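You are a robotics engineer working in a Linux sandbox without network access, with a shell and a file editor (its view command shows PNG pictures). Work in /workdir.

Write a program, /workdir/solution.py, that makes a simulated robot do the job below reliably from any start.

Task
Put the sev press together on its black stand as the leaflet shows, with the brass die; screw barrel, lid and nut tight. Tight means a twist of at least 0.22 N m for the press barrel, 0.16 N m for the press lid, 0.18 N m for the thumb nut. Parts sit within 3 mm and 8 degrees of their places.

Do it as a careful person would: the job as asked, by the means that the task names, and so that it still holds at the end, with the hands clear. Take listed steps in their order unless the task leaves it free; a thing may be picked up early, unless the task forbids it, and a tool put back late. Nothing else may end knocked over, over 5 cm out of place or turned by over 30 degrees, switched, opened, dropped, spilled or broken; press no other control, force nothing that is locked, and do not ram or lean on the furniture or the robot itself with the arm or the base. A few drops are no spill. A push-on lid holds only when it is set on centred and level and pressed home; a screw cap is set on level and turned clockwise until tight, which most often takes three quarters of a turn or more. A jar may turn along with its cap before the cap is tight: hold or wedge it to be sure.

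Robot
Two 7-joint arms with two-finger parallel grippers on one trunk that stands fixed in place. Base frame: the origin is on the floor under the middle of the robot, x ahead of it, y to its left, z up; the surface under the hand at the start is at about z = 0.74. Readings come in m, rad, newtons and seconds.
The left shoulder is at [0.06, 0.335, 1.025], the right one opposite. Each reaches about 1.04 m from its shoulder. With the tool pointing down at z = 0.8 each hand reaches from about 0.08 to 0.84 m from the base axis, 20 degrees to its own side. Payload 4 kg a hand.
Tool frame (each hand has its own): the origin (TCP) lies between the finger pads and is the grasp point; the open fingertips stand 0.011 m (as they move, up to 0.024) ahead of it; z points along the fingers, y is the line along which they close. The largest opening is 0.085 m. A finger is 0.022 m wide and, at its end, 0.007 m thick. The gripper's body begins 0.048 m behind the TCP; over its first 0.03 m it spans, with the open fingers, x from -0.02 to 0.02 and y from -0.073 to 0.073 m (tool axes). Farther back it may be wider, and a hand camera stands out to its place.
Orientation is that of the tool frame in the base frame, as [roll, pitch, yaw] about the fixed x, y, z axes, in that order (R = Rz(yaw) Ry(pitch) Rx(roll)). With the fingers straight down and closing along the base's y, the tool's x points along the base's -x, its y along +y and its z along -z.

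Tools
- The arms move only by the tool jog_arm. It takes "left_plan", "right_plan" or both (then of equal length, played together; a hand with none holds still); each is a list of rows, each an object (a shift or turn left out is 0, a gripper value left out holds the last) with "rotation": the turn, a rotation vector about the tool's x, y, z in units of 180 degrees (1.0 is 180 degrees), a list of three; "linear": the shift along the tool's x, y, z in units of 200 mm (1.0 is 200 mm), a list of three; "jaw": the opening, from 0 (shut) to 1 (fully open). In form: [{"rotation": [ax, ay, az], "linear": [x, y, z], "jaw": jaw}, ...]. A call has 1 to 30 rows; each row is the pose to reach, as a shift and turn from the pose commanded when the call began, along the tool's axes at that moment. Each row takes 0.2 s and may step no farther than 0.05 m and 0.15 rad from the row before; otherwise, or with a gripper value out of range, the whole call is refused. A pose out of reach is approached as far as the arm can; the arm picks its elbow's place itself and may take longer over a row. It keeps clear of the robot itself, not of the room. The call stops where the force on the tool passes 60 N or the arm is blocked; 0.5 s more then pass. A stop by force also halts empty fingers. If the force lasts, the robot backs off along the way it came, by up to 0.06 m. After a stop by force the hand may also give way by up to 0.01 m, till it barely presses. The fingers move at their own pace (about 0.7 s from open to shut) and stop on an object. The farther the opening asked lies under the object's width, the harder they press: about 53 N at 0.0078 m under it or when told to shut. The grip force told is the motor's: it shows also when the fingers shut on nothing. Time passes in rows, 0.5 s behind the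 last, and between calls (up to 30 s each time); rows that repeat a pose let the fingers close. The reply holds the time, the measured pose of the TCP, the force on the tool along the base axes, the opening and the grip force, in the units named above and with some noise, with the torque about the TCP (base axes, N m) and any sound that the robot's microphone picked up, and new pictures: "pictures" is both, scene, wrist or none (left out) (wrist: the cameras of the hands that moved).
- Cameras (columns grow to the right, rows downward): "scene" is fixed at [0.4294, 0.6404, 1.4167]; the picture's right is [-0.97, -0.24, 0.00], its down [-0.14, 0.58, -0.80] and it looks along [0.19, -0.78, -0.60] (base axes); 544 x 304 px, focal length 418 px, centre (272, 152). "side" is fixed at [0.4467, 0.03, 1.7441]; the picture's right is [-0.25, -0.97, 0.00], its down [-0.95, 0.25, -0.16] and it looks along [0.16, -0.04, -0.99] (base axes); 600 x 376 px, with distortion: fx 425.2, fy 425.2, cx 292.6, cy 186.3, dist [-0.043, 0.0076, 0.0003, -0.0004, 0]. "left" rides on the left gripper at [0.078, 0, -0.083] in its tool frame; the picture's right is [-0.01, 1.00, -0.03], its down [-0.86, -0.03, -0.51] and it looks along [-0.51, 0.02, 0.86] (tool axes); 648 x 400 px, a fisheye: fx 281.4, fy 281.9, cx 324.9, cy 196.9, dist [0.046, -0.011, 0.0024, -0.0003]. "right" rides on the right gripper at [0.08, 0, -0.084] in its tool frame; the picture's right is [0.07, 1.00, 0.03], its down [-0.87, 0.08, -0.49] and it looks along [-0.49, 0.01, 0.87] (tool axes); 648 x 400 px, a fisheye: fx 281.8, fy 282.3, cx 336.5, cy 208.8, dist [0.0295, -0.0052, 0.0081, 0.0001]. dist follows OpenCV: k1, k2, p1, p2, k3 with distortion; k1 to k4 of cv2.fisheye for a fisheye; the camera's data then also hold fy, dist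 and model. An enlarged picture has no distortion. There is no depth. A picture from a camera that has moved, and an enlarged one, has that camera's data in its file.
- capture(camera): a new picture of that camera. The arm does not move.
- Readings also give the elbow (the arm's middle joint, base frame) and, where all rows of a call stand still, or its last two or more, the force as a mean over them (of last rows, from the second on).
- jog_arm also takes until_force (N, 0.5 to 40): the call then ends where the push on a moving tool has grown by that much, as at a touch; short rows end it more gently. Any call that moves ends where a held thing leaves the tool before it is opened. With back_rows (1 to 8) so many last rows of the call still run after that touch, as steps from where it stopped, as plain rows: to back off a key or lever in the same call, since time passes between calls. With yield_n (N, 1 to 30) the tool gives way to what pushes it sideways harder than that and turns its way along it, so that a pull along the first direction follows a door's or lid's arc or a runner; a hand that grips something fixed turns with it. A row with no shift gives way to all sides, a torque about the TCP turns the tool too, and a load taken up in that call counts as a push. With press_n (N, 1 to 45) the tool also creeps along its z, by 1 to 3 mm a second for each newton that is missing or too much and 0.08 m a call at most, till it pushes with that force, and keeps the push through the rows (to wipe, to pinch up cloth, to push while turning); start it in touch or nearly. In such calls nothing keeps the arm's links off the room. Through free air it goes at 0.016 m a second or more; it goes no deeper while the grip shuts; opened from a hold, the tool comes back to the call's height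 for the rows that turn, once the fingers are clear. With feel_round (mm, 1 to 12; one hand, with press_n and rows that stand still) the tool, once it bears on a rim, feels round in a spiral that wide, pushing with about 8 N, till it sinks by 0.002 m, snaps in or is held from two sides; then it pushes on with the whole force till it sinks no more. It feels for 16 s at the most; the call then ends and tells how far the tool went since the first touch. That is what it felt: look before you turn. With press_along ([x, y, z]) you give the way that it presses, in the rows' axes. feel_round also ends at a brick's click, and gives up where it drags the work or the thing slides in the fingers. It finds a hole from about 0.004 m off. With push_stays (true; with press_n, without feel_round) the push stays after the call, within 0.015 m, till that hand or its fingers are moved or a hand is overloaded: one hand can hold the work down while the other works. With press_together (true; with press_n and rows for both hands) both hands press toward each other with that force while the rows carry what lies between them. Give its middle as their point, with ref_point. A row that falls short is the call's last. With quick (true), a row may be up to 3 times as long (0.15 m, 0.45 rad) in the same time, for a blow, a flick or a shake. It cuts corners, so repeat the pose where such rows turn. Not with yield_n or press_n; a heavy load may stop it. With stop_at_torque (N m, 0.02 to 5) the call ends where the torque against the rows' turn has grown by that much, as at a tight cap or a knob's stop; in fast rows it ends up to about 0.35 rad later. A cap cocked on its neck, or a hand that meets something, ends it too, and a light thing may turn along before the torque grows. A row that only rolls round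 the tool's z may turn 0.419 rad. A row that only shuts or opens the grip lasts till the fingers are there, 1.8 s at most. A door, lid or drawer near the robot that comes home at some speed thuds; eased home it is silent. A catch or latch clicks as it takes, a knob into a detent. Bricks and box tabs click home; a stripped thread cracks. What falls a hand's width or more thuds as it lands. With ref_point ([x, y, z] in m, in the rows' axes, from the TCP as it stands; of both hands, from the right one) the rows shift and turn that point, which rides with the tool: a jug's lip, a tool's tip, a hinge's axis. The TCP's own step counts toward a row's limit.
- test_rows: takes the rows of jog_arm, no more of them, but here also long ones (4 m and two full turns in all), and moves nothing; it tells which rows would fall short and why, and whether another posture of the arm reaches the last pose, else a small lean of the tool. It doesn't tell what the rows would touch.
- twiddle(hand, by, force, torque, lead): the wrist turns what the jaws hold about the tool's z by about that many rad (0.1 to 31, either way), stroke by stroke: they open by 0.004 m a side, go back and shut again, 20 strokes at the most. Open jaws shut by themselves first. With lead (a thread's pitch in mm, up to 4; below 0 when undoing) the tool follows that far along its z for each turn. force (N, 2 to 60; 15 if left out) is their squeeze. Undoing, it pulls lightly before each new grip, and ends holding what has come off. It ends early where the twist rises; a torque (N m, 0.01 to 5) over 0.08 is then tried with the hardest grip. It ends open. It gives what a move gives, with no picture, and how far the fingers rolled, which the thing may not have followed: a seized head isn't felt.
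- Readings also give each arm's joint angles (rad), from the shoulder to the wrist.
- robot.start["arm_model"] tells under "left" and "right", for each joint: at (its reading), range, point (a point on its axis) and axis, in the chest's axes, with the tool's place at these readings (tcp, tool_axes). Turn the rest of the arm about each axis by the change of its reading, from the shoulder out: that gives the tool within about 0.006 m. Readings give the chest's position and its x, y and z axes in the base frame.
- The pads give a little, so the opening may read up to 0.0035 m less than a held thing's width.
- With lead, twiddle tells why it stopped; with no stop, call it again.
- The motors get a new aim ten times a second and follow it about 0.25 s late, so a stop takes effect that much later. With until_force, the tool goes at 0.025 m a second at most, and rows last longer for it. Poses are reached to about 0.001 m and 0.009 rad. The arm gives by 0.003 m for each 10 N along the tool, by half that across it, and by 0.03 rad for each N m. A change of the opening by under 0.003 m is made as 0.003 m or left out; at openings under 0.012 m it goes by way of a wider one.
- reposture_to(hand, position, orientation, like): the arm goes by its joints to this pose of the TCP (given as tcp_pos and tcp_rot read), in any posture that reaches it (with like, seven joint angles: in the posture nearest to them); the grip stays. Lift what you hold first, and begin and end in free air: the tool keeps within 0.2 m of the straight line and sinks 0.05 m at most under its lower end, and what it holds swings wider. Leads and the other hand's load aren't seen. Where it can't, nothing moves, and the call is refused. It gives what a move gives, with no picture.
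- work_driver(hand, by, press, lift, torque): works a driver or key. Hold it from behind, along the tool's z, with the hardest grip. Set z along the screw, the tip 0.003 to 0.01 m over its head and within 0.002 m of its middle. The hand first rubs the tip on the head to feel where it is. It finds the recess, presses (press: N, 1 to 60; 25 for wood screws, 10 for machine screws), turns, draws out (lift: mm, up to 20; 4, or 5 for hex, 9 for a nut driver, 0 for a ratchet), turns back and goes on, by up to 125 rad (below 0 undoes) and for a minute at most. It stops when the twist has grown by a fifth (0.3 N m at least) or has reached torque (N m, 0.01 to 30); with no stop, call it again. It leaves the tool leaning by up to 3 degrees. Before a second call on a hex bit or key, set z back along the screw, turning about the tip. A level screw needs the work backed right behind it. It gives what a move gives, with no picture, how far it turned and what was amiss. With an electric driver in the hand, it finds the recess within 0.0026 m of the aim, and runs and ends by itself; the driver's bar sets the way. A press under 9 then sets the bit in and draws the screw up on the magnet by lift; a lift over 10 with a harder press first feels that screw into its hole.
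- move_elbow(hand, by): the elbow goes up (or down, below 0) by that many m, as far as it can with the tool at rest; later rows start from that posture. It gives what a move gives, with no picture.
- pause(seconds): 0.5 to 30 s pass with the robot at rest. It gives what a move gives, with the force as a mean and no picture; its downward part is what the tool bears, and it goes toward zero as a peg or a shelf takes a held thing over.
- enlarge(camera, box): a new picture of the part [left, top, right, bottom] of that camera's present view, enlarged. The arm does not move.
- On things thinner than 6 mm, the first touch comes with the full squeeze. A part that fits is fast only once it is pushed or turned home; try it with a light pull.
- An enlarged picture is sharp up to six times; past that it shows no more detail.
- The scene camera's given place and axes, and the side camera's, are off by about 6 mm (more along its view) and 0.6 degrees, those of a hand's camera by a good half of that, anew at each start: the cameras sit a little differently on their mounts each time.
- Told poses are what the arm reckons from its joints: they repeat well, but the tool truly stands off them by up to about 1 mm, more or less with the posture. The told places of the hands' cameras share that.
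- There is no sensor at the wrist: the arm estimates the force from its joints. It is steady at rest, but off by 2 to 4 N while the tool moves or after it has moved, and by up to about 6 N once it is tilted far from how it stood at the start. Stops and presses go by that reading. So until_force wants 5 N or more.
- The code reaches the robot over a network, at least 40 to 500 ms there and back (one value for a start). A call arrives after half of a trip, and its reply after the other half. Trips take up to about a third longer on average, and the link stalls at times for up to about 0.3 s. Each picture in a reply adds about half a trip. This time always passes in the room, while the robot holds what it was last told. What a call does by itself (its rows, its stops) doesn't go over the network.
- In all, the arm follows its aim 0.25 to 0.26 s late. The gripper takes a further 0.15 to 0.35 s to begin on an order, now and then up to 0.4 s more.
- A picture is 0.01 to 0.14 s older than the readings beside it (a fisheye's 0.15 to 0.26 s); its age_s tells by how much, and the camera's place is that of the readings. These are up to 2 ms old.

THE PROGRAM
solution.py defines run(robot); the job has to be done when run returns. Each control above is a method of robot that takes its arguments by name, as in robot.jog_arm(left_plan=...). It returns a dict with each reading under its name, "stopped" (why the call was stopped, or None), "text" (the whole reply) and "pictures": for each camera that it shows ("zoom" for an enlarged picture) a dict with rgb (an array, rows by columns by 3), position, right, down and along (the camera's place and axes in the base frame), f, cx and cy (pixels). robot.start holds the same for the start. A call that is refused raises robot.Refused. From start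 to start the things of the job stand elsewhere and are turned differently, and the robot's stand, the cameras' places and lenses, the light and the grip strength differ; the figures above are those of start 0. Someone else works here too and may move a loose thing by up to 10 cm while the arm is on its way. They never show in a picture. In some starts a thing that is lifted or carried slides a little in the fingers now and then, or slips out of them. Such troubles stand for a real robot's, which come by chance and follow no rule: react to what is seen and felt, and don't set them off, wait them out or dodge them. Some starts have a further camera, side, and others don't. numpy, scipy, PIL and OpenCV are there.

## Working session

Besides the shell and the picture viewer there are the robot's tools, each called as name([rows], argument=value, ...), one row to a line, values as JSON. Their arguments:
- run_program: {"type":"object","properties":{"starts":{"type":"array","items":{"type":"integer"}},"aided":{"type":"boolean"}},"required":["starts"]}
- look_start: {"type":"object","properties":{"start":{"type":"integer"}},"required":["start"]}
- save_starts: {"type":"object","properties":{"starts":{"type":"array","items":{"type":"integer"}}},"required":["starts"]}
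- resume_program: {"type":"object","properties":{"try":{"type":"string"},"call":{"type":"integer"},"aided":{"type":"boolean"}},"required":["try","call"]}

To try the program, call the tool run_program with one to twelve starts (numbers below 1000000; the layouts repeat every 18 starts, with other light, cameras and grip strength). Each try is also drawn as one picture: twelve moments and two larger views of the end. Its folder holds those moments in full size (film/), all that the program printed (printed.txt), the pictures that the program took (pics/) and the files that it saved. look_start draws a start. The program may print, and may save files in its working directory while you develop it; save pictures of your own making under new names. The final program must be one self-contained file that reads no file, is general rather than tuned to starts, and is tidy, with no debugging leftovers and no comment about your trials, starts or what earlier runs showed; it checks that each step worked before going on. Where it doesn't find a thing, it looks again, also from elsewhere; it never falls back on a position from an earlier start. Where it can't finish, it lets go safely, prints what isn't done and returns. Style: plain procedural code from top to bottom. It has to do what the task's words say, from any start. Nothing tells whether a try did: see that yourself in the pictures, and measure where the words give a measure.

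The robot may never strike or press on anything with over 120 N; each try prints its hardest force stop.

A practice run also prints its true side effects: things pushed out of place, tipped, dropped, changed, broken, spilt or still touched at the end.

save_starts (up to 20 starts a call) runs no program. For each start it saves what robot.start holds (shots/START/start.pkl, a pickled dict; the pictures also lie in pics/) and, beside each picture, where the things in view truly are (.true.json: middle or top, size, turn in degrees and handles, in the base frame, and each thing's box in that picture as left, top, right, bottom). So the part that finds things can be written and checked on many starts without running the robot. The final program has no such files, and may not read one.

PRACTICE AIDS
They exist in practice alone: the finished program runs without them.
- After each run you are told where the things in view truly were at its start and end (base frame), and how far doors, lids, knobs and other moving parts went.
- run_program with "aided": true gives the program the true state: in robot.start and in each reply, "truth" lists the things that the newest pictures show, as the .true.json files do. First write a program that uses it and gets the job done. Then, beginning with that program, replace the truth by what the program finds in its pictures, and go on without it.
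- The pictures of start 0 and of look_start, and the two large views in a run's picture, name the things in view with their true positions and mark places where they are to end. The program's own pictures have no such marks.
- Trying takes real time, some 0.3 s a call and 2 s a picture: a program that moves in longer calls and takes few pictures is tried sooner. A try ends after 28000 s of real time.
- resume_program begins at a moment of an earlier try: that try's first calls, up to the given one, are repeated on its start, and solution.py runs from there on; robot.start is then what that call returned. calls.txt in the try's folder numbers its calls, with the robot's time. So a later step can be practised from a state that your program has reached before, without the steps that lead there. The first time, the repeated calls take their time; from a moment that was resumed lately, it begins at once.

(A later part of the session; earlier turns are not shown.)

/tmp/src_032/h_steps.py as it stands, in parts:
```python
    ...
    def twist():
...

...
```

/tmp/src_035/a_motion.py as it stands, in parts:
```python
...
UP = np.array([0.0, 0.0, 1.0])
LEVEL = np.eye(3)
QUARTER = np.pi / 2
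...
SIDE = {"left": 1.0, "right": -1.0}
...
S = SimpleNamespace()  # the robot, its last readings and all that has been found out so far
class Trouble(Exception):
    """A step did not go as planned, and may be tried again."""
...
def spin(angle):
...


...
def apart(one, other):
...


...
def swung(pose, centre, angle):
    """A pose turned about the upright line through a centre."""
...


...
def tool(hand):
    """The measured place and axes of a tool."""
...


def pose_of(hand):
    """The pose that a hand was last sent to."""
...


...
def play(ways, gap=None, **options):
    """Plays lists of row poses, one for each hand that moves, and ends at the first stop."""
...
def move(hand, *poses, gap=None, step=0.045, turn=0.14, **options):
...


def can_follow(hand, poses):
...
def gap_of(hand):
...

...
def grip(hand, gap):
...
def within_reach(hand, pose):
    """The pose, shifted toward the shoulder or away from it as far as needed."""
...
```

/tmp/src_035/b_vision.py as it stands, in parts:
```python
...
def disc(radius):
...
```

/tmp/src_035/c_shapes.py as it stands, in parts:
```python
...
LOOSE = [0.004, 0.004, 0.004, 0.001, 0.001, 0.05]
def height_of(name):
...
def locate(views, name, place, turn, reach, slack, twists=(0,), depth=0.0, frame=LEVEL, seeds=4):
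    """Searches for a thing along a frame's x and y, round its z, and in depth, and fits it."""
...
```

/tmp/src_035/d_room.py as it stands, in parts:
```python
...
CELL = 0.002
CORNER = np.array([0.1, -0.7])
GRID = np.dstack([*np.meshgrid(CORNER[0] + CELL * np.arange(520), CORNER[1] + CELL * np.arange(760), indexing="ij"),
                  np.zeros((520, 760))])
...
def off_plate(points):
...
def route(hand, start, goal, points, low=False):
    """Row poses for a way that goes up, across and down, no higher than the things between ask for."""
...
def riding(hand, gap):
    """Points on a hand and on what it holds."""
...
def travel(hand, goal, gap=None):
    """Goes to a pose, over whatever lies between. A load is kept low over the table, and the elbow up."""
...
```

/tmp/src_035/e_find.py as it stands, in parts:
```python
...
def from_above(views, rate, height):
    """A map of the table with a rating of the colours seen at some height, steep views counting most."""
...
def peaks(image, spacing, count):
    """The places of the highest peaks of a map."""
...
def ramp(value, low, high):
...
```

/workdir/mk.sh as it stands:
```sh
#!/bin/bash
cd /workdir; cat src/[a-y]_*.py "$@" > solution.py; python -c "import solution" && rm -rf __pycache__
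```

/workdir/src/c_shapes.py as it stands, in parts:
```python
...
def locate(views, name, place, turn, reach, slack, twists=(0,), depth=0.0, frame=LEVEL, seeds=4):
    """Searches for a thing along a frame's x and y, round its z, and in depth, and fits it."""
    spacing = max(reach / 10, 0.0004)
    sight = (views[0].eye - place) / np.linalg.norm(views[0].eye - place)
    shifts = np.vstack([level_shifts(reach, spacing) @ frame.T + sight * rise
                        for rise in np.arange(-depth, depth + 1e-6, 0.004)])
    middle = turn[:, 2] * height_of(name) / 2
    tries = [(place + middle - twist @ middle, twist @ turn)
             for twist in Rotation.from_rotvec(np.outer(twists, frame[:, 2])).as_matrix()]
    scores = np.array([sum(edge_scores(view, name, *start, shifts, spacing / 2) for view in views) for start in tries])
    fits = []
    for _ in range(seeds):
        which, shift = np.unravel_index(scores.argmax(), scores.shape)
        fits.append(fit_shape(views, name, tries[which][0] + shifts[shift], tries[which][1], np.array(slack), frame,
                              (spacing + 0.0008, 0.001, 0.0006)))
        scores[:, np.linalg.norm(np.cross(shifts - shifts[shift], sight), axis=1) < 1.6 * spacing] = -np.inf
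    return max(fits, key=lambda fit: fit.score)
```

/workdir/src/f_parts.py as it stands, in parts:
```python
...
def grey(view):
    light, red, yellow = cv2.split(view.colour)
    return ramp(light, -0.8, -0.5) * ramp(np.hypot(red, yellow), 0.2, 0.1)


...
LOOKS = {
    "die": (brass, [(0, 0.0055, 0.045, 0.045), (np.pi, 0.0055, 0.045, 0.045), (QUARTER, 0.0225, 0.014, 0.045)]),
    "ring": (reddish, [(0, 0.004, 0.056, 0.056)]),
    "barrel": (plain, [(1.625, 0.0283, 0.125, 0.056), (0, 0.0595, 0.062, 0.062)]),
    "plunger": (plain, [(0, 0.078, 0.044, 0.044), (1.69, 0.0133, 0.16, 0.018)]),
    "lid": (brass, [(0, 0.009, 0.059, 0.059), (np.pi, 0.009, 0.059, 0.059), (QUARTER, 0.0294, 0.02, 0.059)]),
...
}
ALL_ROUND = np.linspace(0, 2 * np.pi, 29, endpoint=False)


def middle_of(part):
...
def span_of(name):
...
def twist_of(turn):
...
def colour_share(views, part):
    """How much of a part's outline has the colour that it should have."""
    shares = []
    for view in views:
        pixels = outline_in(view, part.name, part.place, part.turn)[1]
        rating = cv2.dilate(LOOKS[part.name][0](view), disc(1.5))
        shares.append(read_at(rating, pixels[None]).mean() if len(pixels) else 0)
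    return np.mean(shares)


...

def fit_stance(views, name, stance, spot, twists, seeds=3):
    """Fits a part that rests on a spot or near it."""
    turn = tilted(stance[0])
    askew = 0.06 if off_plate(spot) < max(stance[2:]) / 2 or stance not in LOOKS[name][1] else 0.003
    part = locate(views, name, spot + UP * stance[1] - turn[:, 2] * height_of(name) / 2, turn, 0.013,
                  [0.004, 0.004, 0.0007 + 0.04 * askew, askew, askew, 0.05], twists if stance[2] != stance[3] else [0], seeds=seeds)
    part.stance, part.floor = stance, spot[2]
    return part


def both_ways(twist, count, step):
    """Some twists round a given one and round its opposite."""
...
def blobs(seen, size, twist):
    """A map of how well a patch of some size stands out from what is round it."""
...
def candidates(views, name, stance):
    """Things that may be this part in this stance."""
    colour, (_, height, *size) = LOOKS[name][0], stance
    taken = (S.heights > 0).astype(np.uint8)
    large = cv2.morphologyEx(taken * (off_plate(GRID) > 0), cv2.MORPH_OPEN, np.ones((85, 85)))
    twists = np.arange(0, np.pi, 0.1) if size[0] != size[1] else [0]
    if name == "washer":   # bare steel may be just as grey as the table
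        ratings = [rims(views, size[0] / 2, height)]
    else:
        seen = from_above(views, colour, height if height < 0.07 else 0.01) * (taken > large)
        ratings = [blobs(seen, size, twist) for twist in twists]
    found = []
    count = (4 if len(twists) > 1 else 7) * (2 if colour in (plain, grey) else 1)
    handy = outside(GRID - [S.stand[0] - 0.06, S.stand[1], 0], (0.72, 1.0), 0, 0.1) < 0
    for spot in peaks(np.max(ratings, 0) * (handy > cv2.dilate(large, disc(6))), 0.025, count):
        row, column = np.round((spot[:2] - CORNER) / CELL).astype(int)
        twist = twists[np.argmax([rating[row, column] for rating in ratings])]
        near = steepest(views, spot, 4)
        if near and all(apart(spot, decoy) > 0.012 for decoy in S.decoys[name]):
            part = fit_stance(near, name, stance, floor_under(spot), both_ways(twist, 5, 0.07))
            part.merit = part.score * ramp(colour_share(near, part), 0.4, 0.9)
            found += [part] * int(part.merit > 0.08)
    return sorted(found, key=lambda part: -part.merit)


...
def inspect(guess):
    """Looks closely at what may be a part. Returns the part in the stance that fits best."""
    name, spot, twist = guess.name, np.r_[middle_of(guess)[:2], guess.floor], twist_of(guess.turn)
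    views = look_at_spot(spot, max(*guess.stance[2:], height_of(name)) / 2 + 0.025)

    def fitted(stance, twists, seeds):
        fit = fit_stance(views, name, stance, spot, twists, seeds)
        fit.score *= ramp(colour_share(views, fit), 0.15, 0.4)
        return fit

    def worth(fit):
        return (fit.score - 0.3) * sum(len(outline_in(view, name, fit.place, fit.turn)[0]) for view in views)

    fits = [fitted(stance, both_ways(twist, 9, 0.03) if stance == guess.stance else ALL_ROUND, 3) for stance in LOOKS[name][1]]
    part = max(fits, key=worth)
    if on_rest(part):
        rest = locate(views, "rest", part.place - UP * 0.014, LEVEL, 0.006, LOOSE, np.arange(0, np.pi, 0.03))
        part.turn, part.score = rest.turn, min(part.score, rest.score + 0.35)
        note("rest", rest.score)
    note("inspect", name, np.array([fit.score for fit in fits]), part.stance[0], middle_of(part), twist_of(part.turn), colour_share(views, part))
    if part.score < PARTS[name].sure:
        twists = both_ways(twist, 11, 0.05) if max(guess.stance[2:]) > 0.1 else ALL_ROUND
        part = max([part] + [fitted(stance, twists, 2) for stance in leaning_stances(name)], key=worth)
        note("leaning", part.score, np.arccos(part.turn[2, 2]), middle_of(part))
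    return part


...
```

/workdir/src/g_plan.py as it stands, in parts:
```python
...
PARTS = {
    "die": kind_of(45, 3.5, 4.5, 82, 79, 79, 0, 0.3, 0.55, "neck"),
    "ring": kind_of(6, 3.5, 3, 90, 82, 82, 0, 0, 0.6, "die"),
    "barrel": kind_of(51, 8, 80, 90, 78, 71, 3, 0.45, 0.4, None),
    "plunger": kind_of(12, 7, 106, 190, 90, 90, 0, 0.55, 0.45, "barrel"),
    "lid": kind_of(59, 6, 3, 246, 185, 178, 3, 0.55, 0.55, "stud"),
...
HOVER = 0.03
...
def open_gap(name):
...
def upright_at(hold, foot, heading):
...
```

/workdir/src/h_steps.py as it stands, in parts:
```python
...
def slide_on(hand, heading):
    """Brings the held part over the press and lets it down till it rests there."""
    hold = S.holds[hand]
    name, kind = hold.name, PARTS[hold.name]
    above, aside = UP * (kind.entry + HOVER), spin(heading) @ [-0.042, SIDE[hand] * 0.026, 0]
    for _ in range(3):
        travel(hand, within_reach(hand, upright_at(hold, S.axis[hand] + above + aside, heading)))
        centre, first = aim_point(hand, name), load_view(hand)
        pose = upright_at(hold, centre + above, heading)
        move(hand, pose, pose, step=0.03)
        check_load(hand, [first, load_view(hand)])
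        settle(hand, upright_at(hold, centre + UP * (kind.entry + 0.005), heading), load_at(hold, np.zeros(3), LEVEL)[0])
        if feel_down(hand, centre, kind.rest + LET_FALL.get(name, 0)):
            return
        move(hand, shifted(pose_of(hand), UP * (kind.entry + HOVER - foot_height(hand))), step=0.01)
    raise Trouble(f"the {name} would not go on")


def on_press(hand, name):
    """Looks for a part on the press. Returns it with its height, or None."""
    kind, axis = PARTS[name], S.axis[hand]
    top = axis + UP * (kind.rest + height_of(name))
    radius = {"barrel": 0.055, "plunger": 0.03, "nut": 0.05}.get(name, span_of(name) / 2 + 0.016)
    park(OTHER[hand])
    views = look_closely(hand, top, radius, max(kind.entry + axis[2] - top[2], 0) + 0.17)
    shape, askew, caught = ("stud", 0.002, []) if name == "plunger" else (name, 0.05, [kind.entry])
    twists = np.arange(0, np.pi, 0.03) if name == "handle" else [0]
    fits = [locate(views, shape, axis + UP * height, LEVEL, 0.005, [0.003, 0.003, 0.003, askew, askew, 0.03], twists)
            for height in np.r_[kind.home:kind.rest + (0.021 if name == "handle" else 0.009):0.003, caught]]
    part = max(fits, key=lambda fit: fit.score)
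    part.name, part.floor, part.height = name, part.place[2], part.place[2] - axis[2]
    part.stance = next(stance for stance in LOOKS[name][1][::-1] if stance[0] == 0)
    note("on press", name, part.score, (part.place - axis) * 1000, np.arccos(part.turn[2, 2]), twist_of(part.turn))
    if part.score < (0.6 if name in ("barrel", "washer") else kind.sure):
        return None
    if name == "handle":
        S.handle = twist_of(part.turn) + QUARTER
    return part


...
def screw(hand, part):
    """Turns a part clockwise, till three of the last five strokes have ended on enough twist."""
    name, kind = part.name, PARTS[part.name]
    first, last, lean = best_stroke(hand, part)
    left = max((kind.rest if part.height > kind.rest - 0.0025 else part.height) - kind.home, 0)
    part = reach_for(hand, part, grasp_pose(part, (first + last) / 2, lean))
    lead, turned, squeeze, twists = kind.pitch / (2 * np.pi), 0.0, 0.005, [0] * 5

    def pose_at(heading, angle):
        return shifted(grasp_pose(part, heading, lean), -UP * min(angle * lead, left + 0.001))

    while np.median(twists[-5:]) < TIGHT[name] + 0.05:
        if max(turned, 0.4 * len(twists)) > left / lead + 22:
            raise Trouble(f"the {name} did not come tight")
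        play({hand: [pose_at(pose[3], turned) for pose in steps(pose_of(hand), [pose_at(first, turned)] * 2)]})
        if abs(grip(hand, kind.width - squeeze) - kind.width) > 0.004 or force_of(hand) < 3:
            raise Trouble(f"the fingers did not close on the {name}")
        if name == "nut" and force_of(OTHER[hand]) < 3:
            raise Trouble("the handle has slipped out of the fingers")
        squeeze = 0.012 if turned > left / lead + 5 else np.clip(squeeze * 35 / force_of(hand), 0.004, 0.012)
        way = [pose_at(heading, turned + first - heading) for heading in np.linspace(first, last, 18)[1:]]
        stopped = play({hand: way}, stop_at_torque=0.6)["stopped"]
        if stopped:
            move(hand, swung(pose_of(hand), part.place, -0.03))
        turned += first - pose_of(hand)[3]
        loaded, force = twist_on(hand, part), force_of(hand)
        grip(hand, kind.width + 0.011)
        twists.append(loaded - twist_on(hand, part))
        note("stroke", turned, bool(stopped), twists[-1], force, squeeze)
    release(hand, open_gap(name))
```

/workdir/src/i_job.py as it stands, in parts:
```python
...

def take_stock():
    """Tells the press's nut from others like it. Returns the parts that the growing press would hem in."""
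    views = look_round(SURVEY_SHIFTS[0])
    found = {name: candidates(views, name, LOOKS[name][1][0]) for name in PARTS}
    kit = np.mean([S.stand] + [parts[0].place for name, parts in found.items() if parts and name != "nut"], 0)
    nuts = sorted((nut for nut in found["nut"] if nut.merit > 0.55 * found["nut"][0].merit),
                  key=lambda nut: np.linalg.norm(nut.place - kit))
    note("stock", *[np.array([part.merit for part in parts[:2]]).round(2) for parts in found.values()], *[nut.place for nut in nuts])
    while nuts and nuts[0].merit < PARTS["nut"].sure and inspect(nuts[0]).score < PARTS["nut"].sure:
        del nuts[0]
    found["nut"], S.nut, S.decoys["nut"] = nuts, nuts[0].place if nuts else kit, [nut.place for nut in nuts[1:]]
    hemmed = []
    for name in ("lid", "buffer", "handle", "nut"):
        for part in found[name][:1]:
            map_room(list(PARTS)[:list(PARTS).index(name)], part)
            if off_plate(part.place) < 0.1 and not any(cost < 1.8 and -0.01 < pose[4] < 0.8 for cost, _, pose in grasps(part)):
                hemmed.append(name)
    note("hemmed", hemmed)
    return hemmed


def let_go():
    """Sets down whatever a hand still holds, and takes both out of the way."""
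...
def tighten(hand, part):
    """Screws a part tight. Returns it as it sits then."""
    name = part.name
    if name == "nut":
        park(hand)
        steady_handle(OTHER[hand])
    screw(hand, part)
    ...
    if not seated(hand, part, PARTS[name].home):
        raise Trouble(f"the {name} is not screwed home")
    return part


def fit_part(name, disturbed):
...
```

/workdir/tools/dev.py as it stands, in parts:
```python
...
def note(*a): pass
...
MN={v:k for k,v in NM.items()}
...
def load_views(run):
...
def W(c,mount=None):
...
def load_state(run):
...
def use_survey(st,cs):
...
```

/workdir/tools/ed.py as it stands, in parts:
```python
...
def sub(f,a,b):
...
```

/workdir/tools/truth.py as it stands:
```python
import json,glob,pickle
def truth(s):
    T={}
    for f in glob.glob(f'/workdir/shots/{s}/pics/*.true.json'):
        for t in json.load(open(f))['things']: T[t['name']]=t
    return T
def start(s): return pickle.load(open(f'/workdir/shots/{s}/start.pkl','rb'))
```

```bash
cd /workdir && cat > /tmp/e4.py <<'E'
exec(open('/workdir/tools/ed.py').read())
sub('h','''        stopped = play({hand: way}, stop_at_torque=0.6)["stopped"]
        if stopped:
            move(hand, swung(pose_of(hand), part.place, -0.03))
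        turned += first - pose_of(hand)[3]
''','''        if play({hand: way})["stopped"]:
            raise Trouble(f"the {hand} arm was stopped while turning: {S.read['stopped']}")
        turned += first - last
''')
sub('h','note("stroke", turned, bool(stopped), twists','note("stroke", turned, False, twists')
sub('h','if max(turned, 0.4 * len(twists)) > left / lead + 22:','if turned > left / lead + 22:')
sub('h','"""Turns a part clockwise, till three of the last five strokes have ended on enough twist."""','"""Turns a part clockwise till the pads slip on it, with enough twist in three of the last five strokes."""')
sub('h','''    for _ in range(3):
        travel(hand, within_reach(hand, upright_at''','''    for _ in range(2):
        travel(hand, within_reach(hand, upright_at''')
sub('h','''    if name == "handle":
        S.handle = twist_of(part.turn) + QUARTER
    return part
''','''    if name in ("handle", "nut"):
        handle = part if name == "handle" else locate(views, "handle", axis + UP * PARTS["handle"].home, LEVEL, 0.003, LOOSE, HALF_ROUND)
        note("  handle", handle.score, np.degrees(twist_of(handle.turn) + QUARTER) % 180, np.degrees(S.long_side))
        if handle.score > 0.3:
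            S.handle = twist_of(handle.turn) + QUARTER
    return part
''')
sub('h','twists = np.arange(0, np.pi, 0.03) if','twists = HALF_ROUND if')
sub('f','LOOSE, np.arange(0, np.pi, 0.03))','LOOSE, HALF_ROUND)')
sub('f','''ALL_ROUND = np.linspace(0, 2 * np.pi, 29, endpoint=False)
''','''ALL_ROUND = np.linspace(0, 2 * np.pi, 29, endpoint=False)
HALF_ROUND = np.arange(0, np.pi, 0.03)
''')
sub('i','''        raise Trouble(f"the {name} is not screwed home")
''','''        raise Trouble(f"the {name} is not screwed home")
    if name == "nut" and abs(np.sin(S.handle - S.long_side)) > 0.08:
        raise Trouble("the handle does not lie along the stand")
''')
sub('f','''    return ramp(light, -0.8, -0.5) * ramp(np.hypot(red, yellow), 0.2, 0.1)''','''    return ramp(light, -0.8, -0.5) * ramp(np.hypot(red, np.maximum(yellow, -0.5 * yellow)), 0.22, 0.11)''')
sub('f','''        rating = cv2.dilate(LOOKS[part.name][0](view), disc(1.5))
''','''        millimetre = view.lens["f"] / np.linalg.norm(part.place - view.eye) / 1000
        rating = cv2.dilate(LOOKS[part.name][0](view), disc(max(0.7 * millimetre, 1.5)))
''')
E
python /tmp/e4.py; cat > /tmp/t22.py <<'E'
exec(open('/workdir/tools/dev.py').read())
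import re
for run in sys.argv[1:]:
    L=load_views(run)
    for l in open(f'/workdir/runs/{run}/log.txt'):
        m=re.match(r'c\d+ v(\d+) t\d+ on press nut (\S+)',l)
        if m:
            i=int(m[1]); vs=[W(L[i-1]),W(L[i])]; axis=L[i]['axis'][L[i]['hand']]
            h=locate(vs, "handle", axis + UP * PARTS["handle"].home, LEVEL, 0.003, LOOSE, HALF_ROUND)
            print(run[9:],'%.2f'%float(m[2]),'%.2f'%h.score,round(np.degrees(twist_of(h.turn)+QUARTER)%180),L[i]['truth']['handle']['yaw']%180,end=' | ')
E
R=$(cd runs; ls -d 035*); python /tmp/t22.py $R & python /tmp/t19.py $R 032_start2 > /tmp/o19; wait; echo; cut -c1-420 /tmp/o19
```

```text
10 0.38 0.69 87 87.0 | 10 0.70 0.60 89 89.0 | 10 0.69 0.60 86 86.0 | 11 0.66 0.56 93 93.0 | 11 0.66 0.53 96 96.0 | 13 0.74 0.60 100 100.0 | 13 0.72 0.59 87 87.0 | 15 0.67 0.58 91 91.0 | 15 0.68 0.58 90 90.0 | 16 0.80 0.62 87 87.0 | 16 0.77 0.61 87 87.0 | 6 0.75 0.56 102 102.0 | 6 0.70 0.55 91 91.0 | 8 0.79 0.59 96 96.0 | 8 0.74 0.61 92 92.0 | 9 0.68 0.58 85 85.0 | 9 0.67 0.51 56 56.0 | 
barrel True 0.63/0.99 0.64/0.98 0.65/0.82 0.66/0.88 0.66/0.96 0.68/0.94 0.69/0.68 0.72/0.96 0.76/0.82 0.78/0.69 0.80/0.79 0.80/1.00 0.83/0.99 0.86/0.96
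buffer False 0.51/0.71L1.4@2:200
buffer True 0.82/1.00 0.84/1.00 0.87/1.00 0.87/1.00 0.88/1.00 0.90/1.00 0.91/0.92 0.92/1.00 0.93/1.00 0.94/0.99 0.94/1.00 0.94/1.00
die True 0.85/0.94 0.85/0.97 0.85/1.00 0.86/1.00 0.87/0.99 0.87/1.00 0.87/1.00 0.90/0.98 0.91/0.99 0.91/1.00
handle True 0.72/0.34 0.85/0.92 0.88/0.86 0.89/0.56 0.91/0.94 0.93/0.96 0.93/1.00 0.94/0.40 0.95/0.97 0.96/0.67 0.96/1.00 0.97/0.55 0.97/0.99
lid True 0.93/0.90 0.94/0.88 0.94/0.97 0.94/0.97 0.94/0.99 0.95/0.94 0.95/0.96 0.95/0.98 0.96/0.86 0.96/0.92 0.96/0.95 0.96/1.00 0.97/0.99
nut True 0.73/0.99 0.75/0.96 0.76/0.93 0.76/1.00 0.77/0.99 0.78/1.00 0.79/1.00 0.82/0.98 0.85/0.98
plunger False 0.22/0.86 0.28/0.91L2.2
plunger True 0.69/0.87 0.71/0.84 0.73/0.62 0.73/0.69 0.74/0.95 0.75/0.92 0.75/0.93 0.76/0.78 0.77/0.82 0.77/0.88
ring True 0.92/1.00 0.94/1.00 0.95/1.00 0.95/1.00 0.95/1.00 0.96/1.00 0.97/1.00 0.97/1.00 0.97/1.00 0.98/1.00
washer False 0.00/0.00L0.8 0.00/0.00L1.0 0.00/0.00L1.2 0.11/0.33L0.1 0.13/0.25L1.4 0.17/0.25L1.2 0.29/0.88L1.4 0.30/0.50L1.0 0.35/0.91 0.36/0.54L1.4 0.38/0.31L0.5 0.39/0.34L1.2 0.39/1.00 0.41/1.00L1.4@7:281 0.42/0.59L1.4@2:321 0.43/0.97L1.4@2:354 0.44/1.00L1.4@7:219 0.46/1.00L1.4@7:179 0.50/0.48L1.2@2:325 0.53/0.36L0.1@2:309 0.53/0.97L1.4@2:269 0.54/0.83L1.2@2:395 0.56/0.80L1.2@2:305 0.60/0.65L1.4@7:181 0.60/0.66L1.4
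washer True 0.91/1.00 0.92/0.72 0.92/0.90 0.94/0.71 0.95/0.95 0.95/0.95 0.95/0.99 0.96/0.85 0.96/0.94 0.96/0.96 0.97/0.66
```

```bash
cd /workdir && grep -h " stock " runs/03[125]*/log.txt | sed 's/.* stock //' | cut -d']' -f1-9 | tr -d '[' | tr ']' '|'; grep -E "inspect handle" runs/035*/log.txt | awk '{print $1,$2,$NF}' | cut -c10-
```

```text
0.78 0.32| 0.81 0.45| 0.5| 0.56| 0.86 0.08| 0.67 0.13| 0.77 0.1| 0.78 0.54| 0.81 0.79
0.77 0.28| 0.87 0.36| 0.16| 0.55| 0.84| 0.69 0.33| 0.86| 0.74 0.47| 0.77 0.75
0.85 0.33| 0.85 0.42| 0.5| 0.47 0.12| 0.86 0.09| 0.71 0.43| 0.84| 0.87 0.57| 0.81 0.74
0.85 0.3| 0.9 0.2| 0.51| 0.58 0.14| 0.89 0.08| 0.72 0.4| 0.86| 0.7 0.53| 0.82 0.65
0.81 0.36| 0.9 0.21| 0.55| 0.57 0.14| 0.91 0.11| 0.7 0.32| 0.86 0.17| 0.93 0.58| 0.84 0.81
0.8 0.39| 0.86 0.33| 0.42| 0.5 0.16| 0.82 0.09| 0.6 0.18| 0.81| 0.75 0.54| 0.76 0.7
0.79 0.36| 0.85 0.3| 0.53| 0.6 0.09| 0.91 0.13| 0.76 0.41| 0.85| 0.87 0.62| 0.82 0.81
0.81 0.3| 0.91 0.35| 0.19| 0.57 0.13| 0.87 0.11| 0.72 0.4| 0.88| 0.84 0.55| 0.84 0.81
0.86 0.35| 0.87 0.45| 0.51| 0.5 0.14| 0.87 0.11| 0.72 0.46| 0.86 0.08| 0.89 0.66| 0.82 0.78
0.89 0.35| 0.91 0.19| 0.57| 0.54 0.13| 0.91| 0.74 0.45| 0.88| 0.72 0.56| 0.85 0.71
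0.84 0.39| 0.92 0.26| 0.57| 0.58 0.13| 0.92| 0.74 0.45| 0.88 0.19| 0.94 0.7| 0.86 0.83
0.78| 0.88 0.31| 0.58| 0.51 0.16| 0.88 0.11| 0.73 0.41| 0.88| 0.9 0.71| 0.82 0.79
0.81 0.4| 0.9 0.3| 0.13| 0.56 0.14| 0.93 0.11| 0.78 0.55| 0.87| 0.91 0.36| 0.84 0.61
0.81 0.42| 0.9 0.4| 0.24| 0.59 0.17| 0.86| 0.77 0.45| 0.91| 0.86 0.59| 0.81 0.79
0.84 0.43| 0.91 0.32| 0.54 0.15| 0.54 0.13| 0.94| 0.81 0.3| 0.9 0.09| 0.82 0.62| 0.83 0.81
0.8 0.36| 0.9 0.44| 0.61 0.1| 0.64 0.18| 0.94 0.09| 0.79 0.42| 0.88| 0.82 0.67| 0.83 0.82
0.72 0.38| 0.91 0.26| 0.49 0.13| 0.59 0.17| 0.92| 0.77 0.25| 0.84 0.12| 0.94 0.63| 0.82 0.68
0.82 0.33| 0.86| 0.5| 0.6 0.14| 0.9 0.1| 0.78 0.25| 0.83| 0.75 0.59| 0.8 0.78
0.71 0.32| 0.87 0.28| 0.59| 0.57 0.12| 0.89 0.1| 0.8 0.4| 0.9 0.17| 0.64 0.23| 0.79 0.66
0.83 0.39| 0.9 0.45| 0.65| 0.48 0.15| 0.93| 0.79 0.32| 0.87| 0.95 0.6| 0.85 0.84
0.79 0.39| 0.9 0.39| 0.59| 0.56| 0.91 0.09| 0.78 0.4| 0.89 0.09| 0.6 0.58| 0.83 0.79
start10/log.txt:c439 v146 0.3542
start11/log.txt:c432 v146 0.5521
start13/log.txt:c645 v168 0.9965
start15/log.txt:c438 v146 0.6141
start16/log.txt:c528 v178 0.8973
start6/log.txt:c429 v146 0.8464
start6/log.txt:c468 v160 0.8343
start7/log.txt:c466 v160 0.9478
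start8/log.txt:c439 v146 0.2444
start8/log.txt:c466 v156 0.3441
start9/log.txt:c533 v173 0.8496
start9/log.txt:c570 v187 0.8899
```

```bash
cd /workdir && cat > /tmp/t23.py <<'E'
exec(open('/workdir/tools/dev.py').read())
src=open('/workdir/src/f_parts.py').read().replace('            found += [part] * int(part.merit > 0.08)','            part.rank=len(found); part.share=colour_share(near,part); found.append(part)'); exec(src)
for run in sys.argv[1:]:
    L=load_views(run); ST=load_state(run)
    i=next(i for i,c in enumerate(L) if 'take_stock' in c['tag'])
    vs=use_survey(ST[0],L[i:i+8]); T=truth(int(run.split('start')[1])%18)
    out=[]
    for n in ('barrel','plunger'):
        c=candidates(vs,n,LOOKS[n][1][0]); C=T[MN[n]]['centre']
        t=[p for p in c if apart(middle_of(p),C)<.02][:1]; f=[p for p in c if apart(middle_of(p),C)>.05][:1]
        out.append(' '.join('%s r%d s%.2f c%.2f'%(k,p.rank,p.score,p.share) for k,ps in (('T',t),('F',f)) for p in ps)+' maxF %.2f'%max([p.score for p in c if apart(middle_of(p),C)>.05]+[0]))
    print(run,*out,sep=' | ')
E
python /tmp/t23.py 031_start4 032_start2 035_start10 035_start11 032_start1 & python /tmp/t23.py 035_start16 035_start8 035_start7 032_start3 032_start5; wait; python tools/show.py 035_start8 2 300 145-146; cp /tmp/o.png /tmp/o1.png; grep "inspect barrel" runs/035_start10/log.txt;  python tools/show.py 035_start10 2 300 72-73; python -c "
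import cv2,numpy as np; cv2.imwrite('/tmp/o.png',np.hstack([cv2.imread('/tmp/o1.png'),cv2.imread('/tmp/o.png')]))"
```

```text
031_start4 | T r0 s0.56 c0.80 F r2 s0.13 c0.63 maxF 0.16 | T r1 s0.52 c0.93 F r4 s0.17 c0.94 maxF 0.27
032_start2 | T r0 s0.60 c0.88 F r4 s0.14 c0.51 maxF 0.15 | T r2 s0.54 c0.98 F r6 s0.14 c0.87 maxF 0.23
035_start10 | F r1 s0.09 c0.47 maxF 0.09 | T r0 s0.56 c0.94 F r11 s0.22 c0.72 maxF 0.28
035_start11 | F r2 s0.19 c0.61 maxF 0.20 | T r1 s0.59 c1.00 F r4 s0.17 c0.92 maxF 0.22
032_start1 | T r0 s0.53 c0.92 F r5 s0.10 c0.47 maxF 0.16 | T r1 s0.60 c0.97 F r10 s0.12 c0.76 maxF 0.29
035_start16 | T r0 s0.49 c0.92 F r6 s0.15 c0.84 maxF 0.22 | T r0 s0.59 c0.99 F r1 s0.38 c0.63 maxF 0.38
035_start8 | T r0 s0.65 c0.95 F r4 s0.17 c0.54 maxF 0.17 | T r1 s0.48 c0.91 F r0 s0.35 c0.62 maxF 0.35
035_start7 | T r0 s0.61 c0.88 F r6 s0.10 c0.56 maxF 0.12 | T r1 s0.57 c0.95 F r6 s0.15 c0.83 maxF 0.26
032_start3 | T r0 s0.57 c0.96 F r1 s0.14 c0.59 maxF 0.17 | T r2 s0.58 c0.97 F r11 s0.15 c0.85 maxF 0.33
032_start5 | T r0 s0.57 c0.96 F r1 s0.07 c0.59 maxF 0.14 | T r0 s0.51 c0.95 F r10 s0.16 c0.89 maxF 0.28
c149 v73 t320 inspect barrel [0.7575 0.1037] 1.625 [0.7481 -0.0849 0.7729] -0.9676 0.8853
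```

View /tmp/o.png

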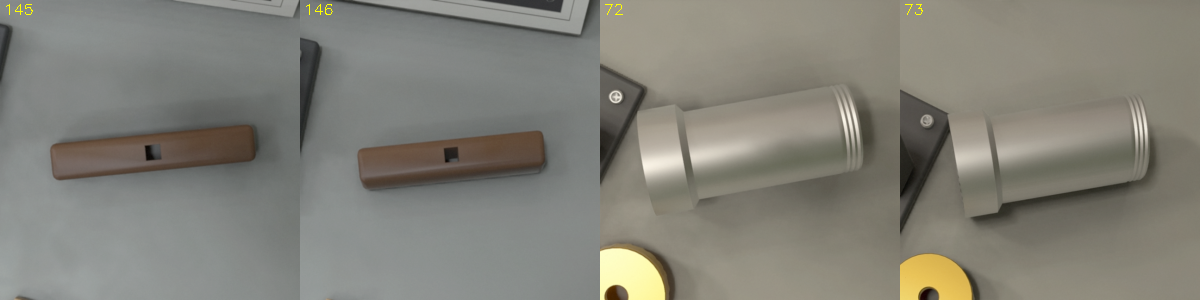

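```bash
cd /workdir && grep -h "guess barrel\|inspect barrel" runs/035_start1[01]/log.txt | cut -c1-120; cat > /tmp/t24.py <<'E'
exec(open('/workdir/tools/dev.py').read())
ims=[]
for run in sys.argv[1:]:
    L=load_views(run); ST=load_state(run)
    i=next(i for i,c in enumerate(L) if 'take_stock' in c['tag'])
    vs=use_survey(ST[0],L[i:i+8]); C=np.array(truth(int(run.split('start')[1])%18)['press barrel']['centre'])
    taken = (S.heights > 0).astype(np.uint8)
    large = cv2.morphologyEx(taken * (off_plate(GRID) > 0), cv2.MORPH_OPEN, np.ones((85, 85)))
    seen=from_above(vs,plain,.028)*(taken>large); r=np.max([blobs(seen,(.125,.056),t) for t in np.arange(0,np.pi,.1)],0)
    lum=from_above(vs,lambda v:v.colour[...,0].copy(),.028)*.5+.5
    a,b=np.round((C[:2]-CORNER)/CELL).astype(int); s=np.s_[a-60:a+60,b-60:b+60]
    print(run,[((p-C)[:2]*1000).round() for p in peaks(r,.025,3)])
    ims.append(np.hstack([lum[s],taken[s],seen[s],r[s]]))
cv2.imwrite('/tmp/o.png',cv2.resize(np.vstack(ims).clip(0,1)*255,None,fx=2,fy=2))
E
python /tmp/t24.py 035_start10 035_start11
```

```text
c142 v71 t289 guess barrel 1.625 [0.7444 -0.0869 0.7727] 0.4682
c149 v73 t320 inspect barrel [0.7575 0.1037] 1.625 [0.7481 -0.0849 0.7729] -0.9676 0.8853
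c139 v71 t323 guess barrel 1.625 [0.6659 0.2827 0.7673] 0.6294
c147 v73 t356 inspect barrel [0.7983 0.1482] 1.625 [0.665 0.2841 0.7673] -1.312 0.9322
035_start10 [array([357., 544.]), array([-15.,  14.]), array([391., 562.])]
035_start11 [array([  3., -19.]), array([ 463., -685.]), array([ 469., -545.])][ WARN:0@3.009] global loadsave.cpp:1063 imwrite_ Unsupported depth image for selected encoder is fallbacked to CV_8U.
```

View /tmp/o.png

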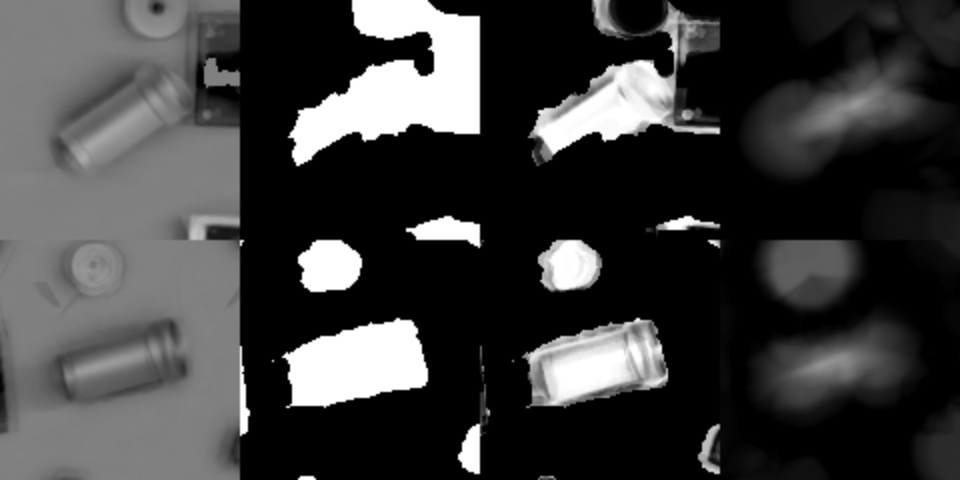

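```bash
cd /workdir && cat > /tmp/e5.py <<'E'
exec(open('/workdir/tools/ed.py').read())
sub('c','spacing = max(reach / 10, 0.0004)','spacing = np.clip(reach / 10, 0.0004, 0.0018)')
sub('f','def fit_stance(views, name, stance, spot, twists, seeds=3):','def fit_stance(views, name, stance, spot, twists, seeds=3, reach=0.013):')
sub('f','height_of(name) / 2, turn, 0.013,','height_of(name) / 2, turn, reach,')
sub('f','both_ways(twist, 5, 0.07))','both_ways(twist, 5, 0.07), 3, max(0.013, max(size) / 4))')
sub('f','''        fit.score *= ramp(colour_share(views, fit), 0.15, 0.4)
''','''        if span_of(name) < 0.05:   # other things have the same outline as the small parts
            fit.score *= ramp(colour_share(views, fit), 0.15, 0.4)
''')
E
python /tmp/e5.py; time (python /tmp/t23.py 031_start4 032_start2 035_start10 & python /tmp/t23.py  035_start11 032_start1 035_start16; wait)
```

```text
031_start4 | T r0 s0.55 c0.80 F r2 s0.13 c0.57 maxF 0.16 | T r1 s0.52 c0.93 F r4 s0.17 c0.94 maxF 0.27
032_start2 | T r0 s0.60 c0.88 F r7 s0.18 c0.70 maxF 0.18 | T r2 s0.54 c0.98 F r6 s0.14 c0.87 maxF 0.23
035_start10 | T r0 s0.61 c0.92 F r1 s0.10 c0.47 maxF 0.13 | T r0 s0.56 c0.94 F r11 s0.22 c0.72 maxF 0.28
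035_start11 | T r0 s0.64 c0.91 F r4 s0.15 c0.50 maxF 0.16 | T r1 s0.59 c1.00 F r4 s0.17 c0.92 maxF 0.22
032_start1 | T r0 s0.53 c0.92 F r5 s0.15 c0.61 maxF 0.16 | T r1 s0.60 c0.97 F r10 s0.12 c0.76 maxF 0.29
035_start16 | T r0 s0.49 c0.92 F r6 s0.20 c0.89 maxF 0.21 | T r0 s0.59 c0.99 F r1 s0.38 c0.63 maxF 0.38
real	1m0.740s
user	1m52.309s
sys	0m3.436s
```

```bash
cd /workdir && cat > exp/drop.py <<'E'

_RNG=[None]; _DROP=[]; _SKIP=[]
_slide_on,_begin,_fit2,_on_press=slide_on,begin,fit_part,on_press
_P=globals().get('_P') or dict(die=.4,ring=.4,barrel=.3,plunger=.4,lid=.5,buffer=.6,handle=.6,washer=.8,nut=.8)
def begin(robot):
    _begin(robot)
    _RNG[0]=np.random.default_rng(int(np.asarray(robot.start['pictures']['left']['rgb'],float).sum()))
    _DROP.extend(n for n,p in _P.items() if _RNG[0].random()<p); note('DROPS',_DROP)
def slide_on(hand,heading):
    hold=S.holds[hand]
    if hold.name in _DROP:
        _DROP.remove(hold.name)
        goal=within_reach(hand,upright_at(hold,S.axis[hand]+UP*(PARTS[hold.name].entry+HOVER)+spin(heading)@[-0.042,SIDE[hand]*0.026,0],heading))
        way=route(hand,pose_of(hand),goal,riding(hand,gap_of(hand)),low=True)
        if not can_follow(hand,way): way=route(hand,pose_of(hand),goal,riding(hand,gap_of(hand)))
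        play({hand:way[:int(len(way)*_RNG[0].uniform(.6,1))]})
        note('DROP',hold.name,(tool(hand)[0]+tool(hand)[1]@hold.middle-S.stand)*1000)
        grip(hand,min(open_gap(hold.name)+.01,.085)); S.holds.clear(); S.mishaps-=2
        raise Trouble('deliberate drop '+hold.name)
    _slide_on(hand,heading)
def on_press(hand,name):
    if name in _SKIP: return SimpleNamespace(name=name,height=0,place=S.axis[hand],turn=LEVEL)
    return _on_press(hand,name)
def fit_part(name,d):
    try: _fit2(name,d)
    except Lost as e:
        note('LOST',e,_TRUTH.get(name,{}).get('centre')); print('LOST',e)
        if name not in('ring','buffer','washer'): raise
        let_go(); _SKIP.append(name); S.built.append(name)
E
./mk.sh exp/log.py exp/drop.py; rm -rf /tmp/src_036; cp -r src /tmp/src_036; df -h /workdir | tail -1
```

```text
/dev/vda        252G  8.8G   73G  11% /
```

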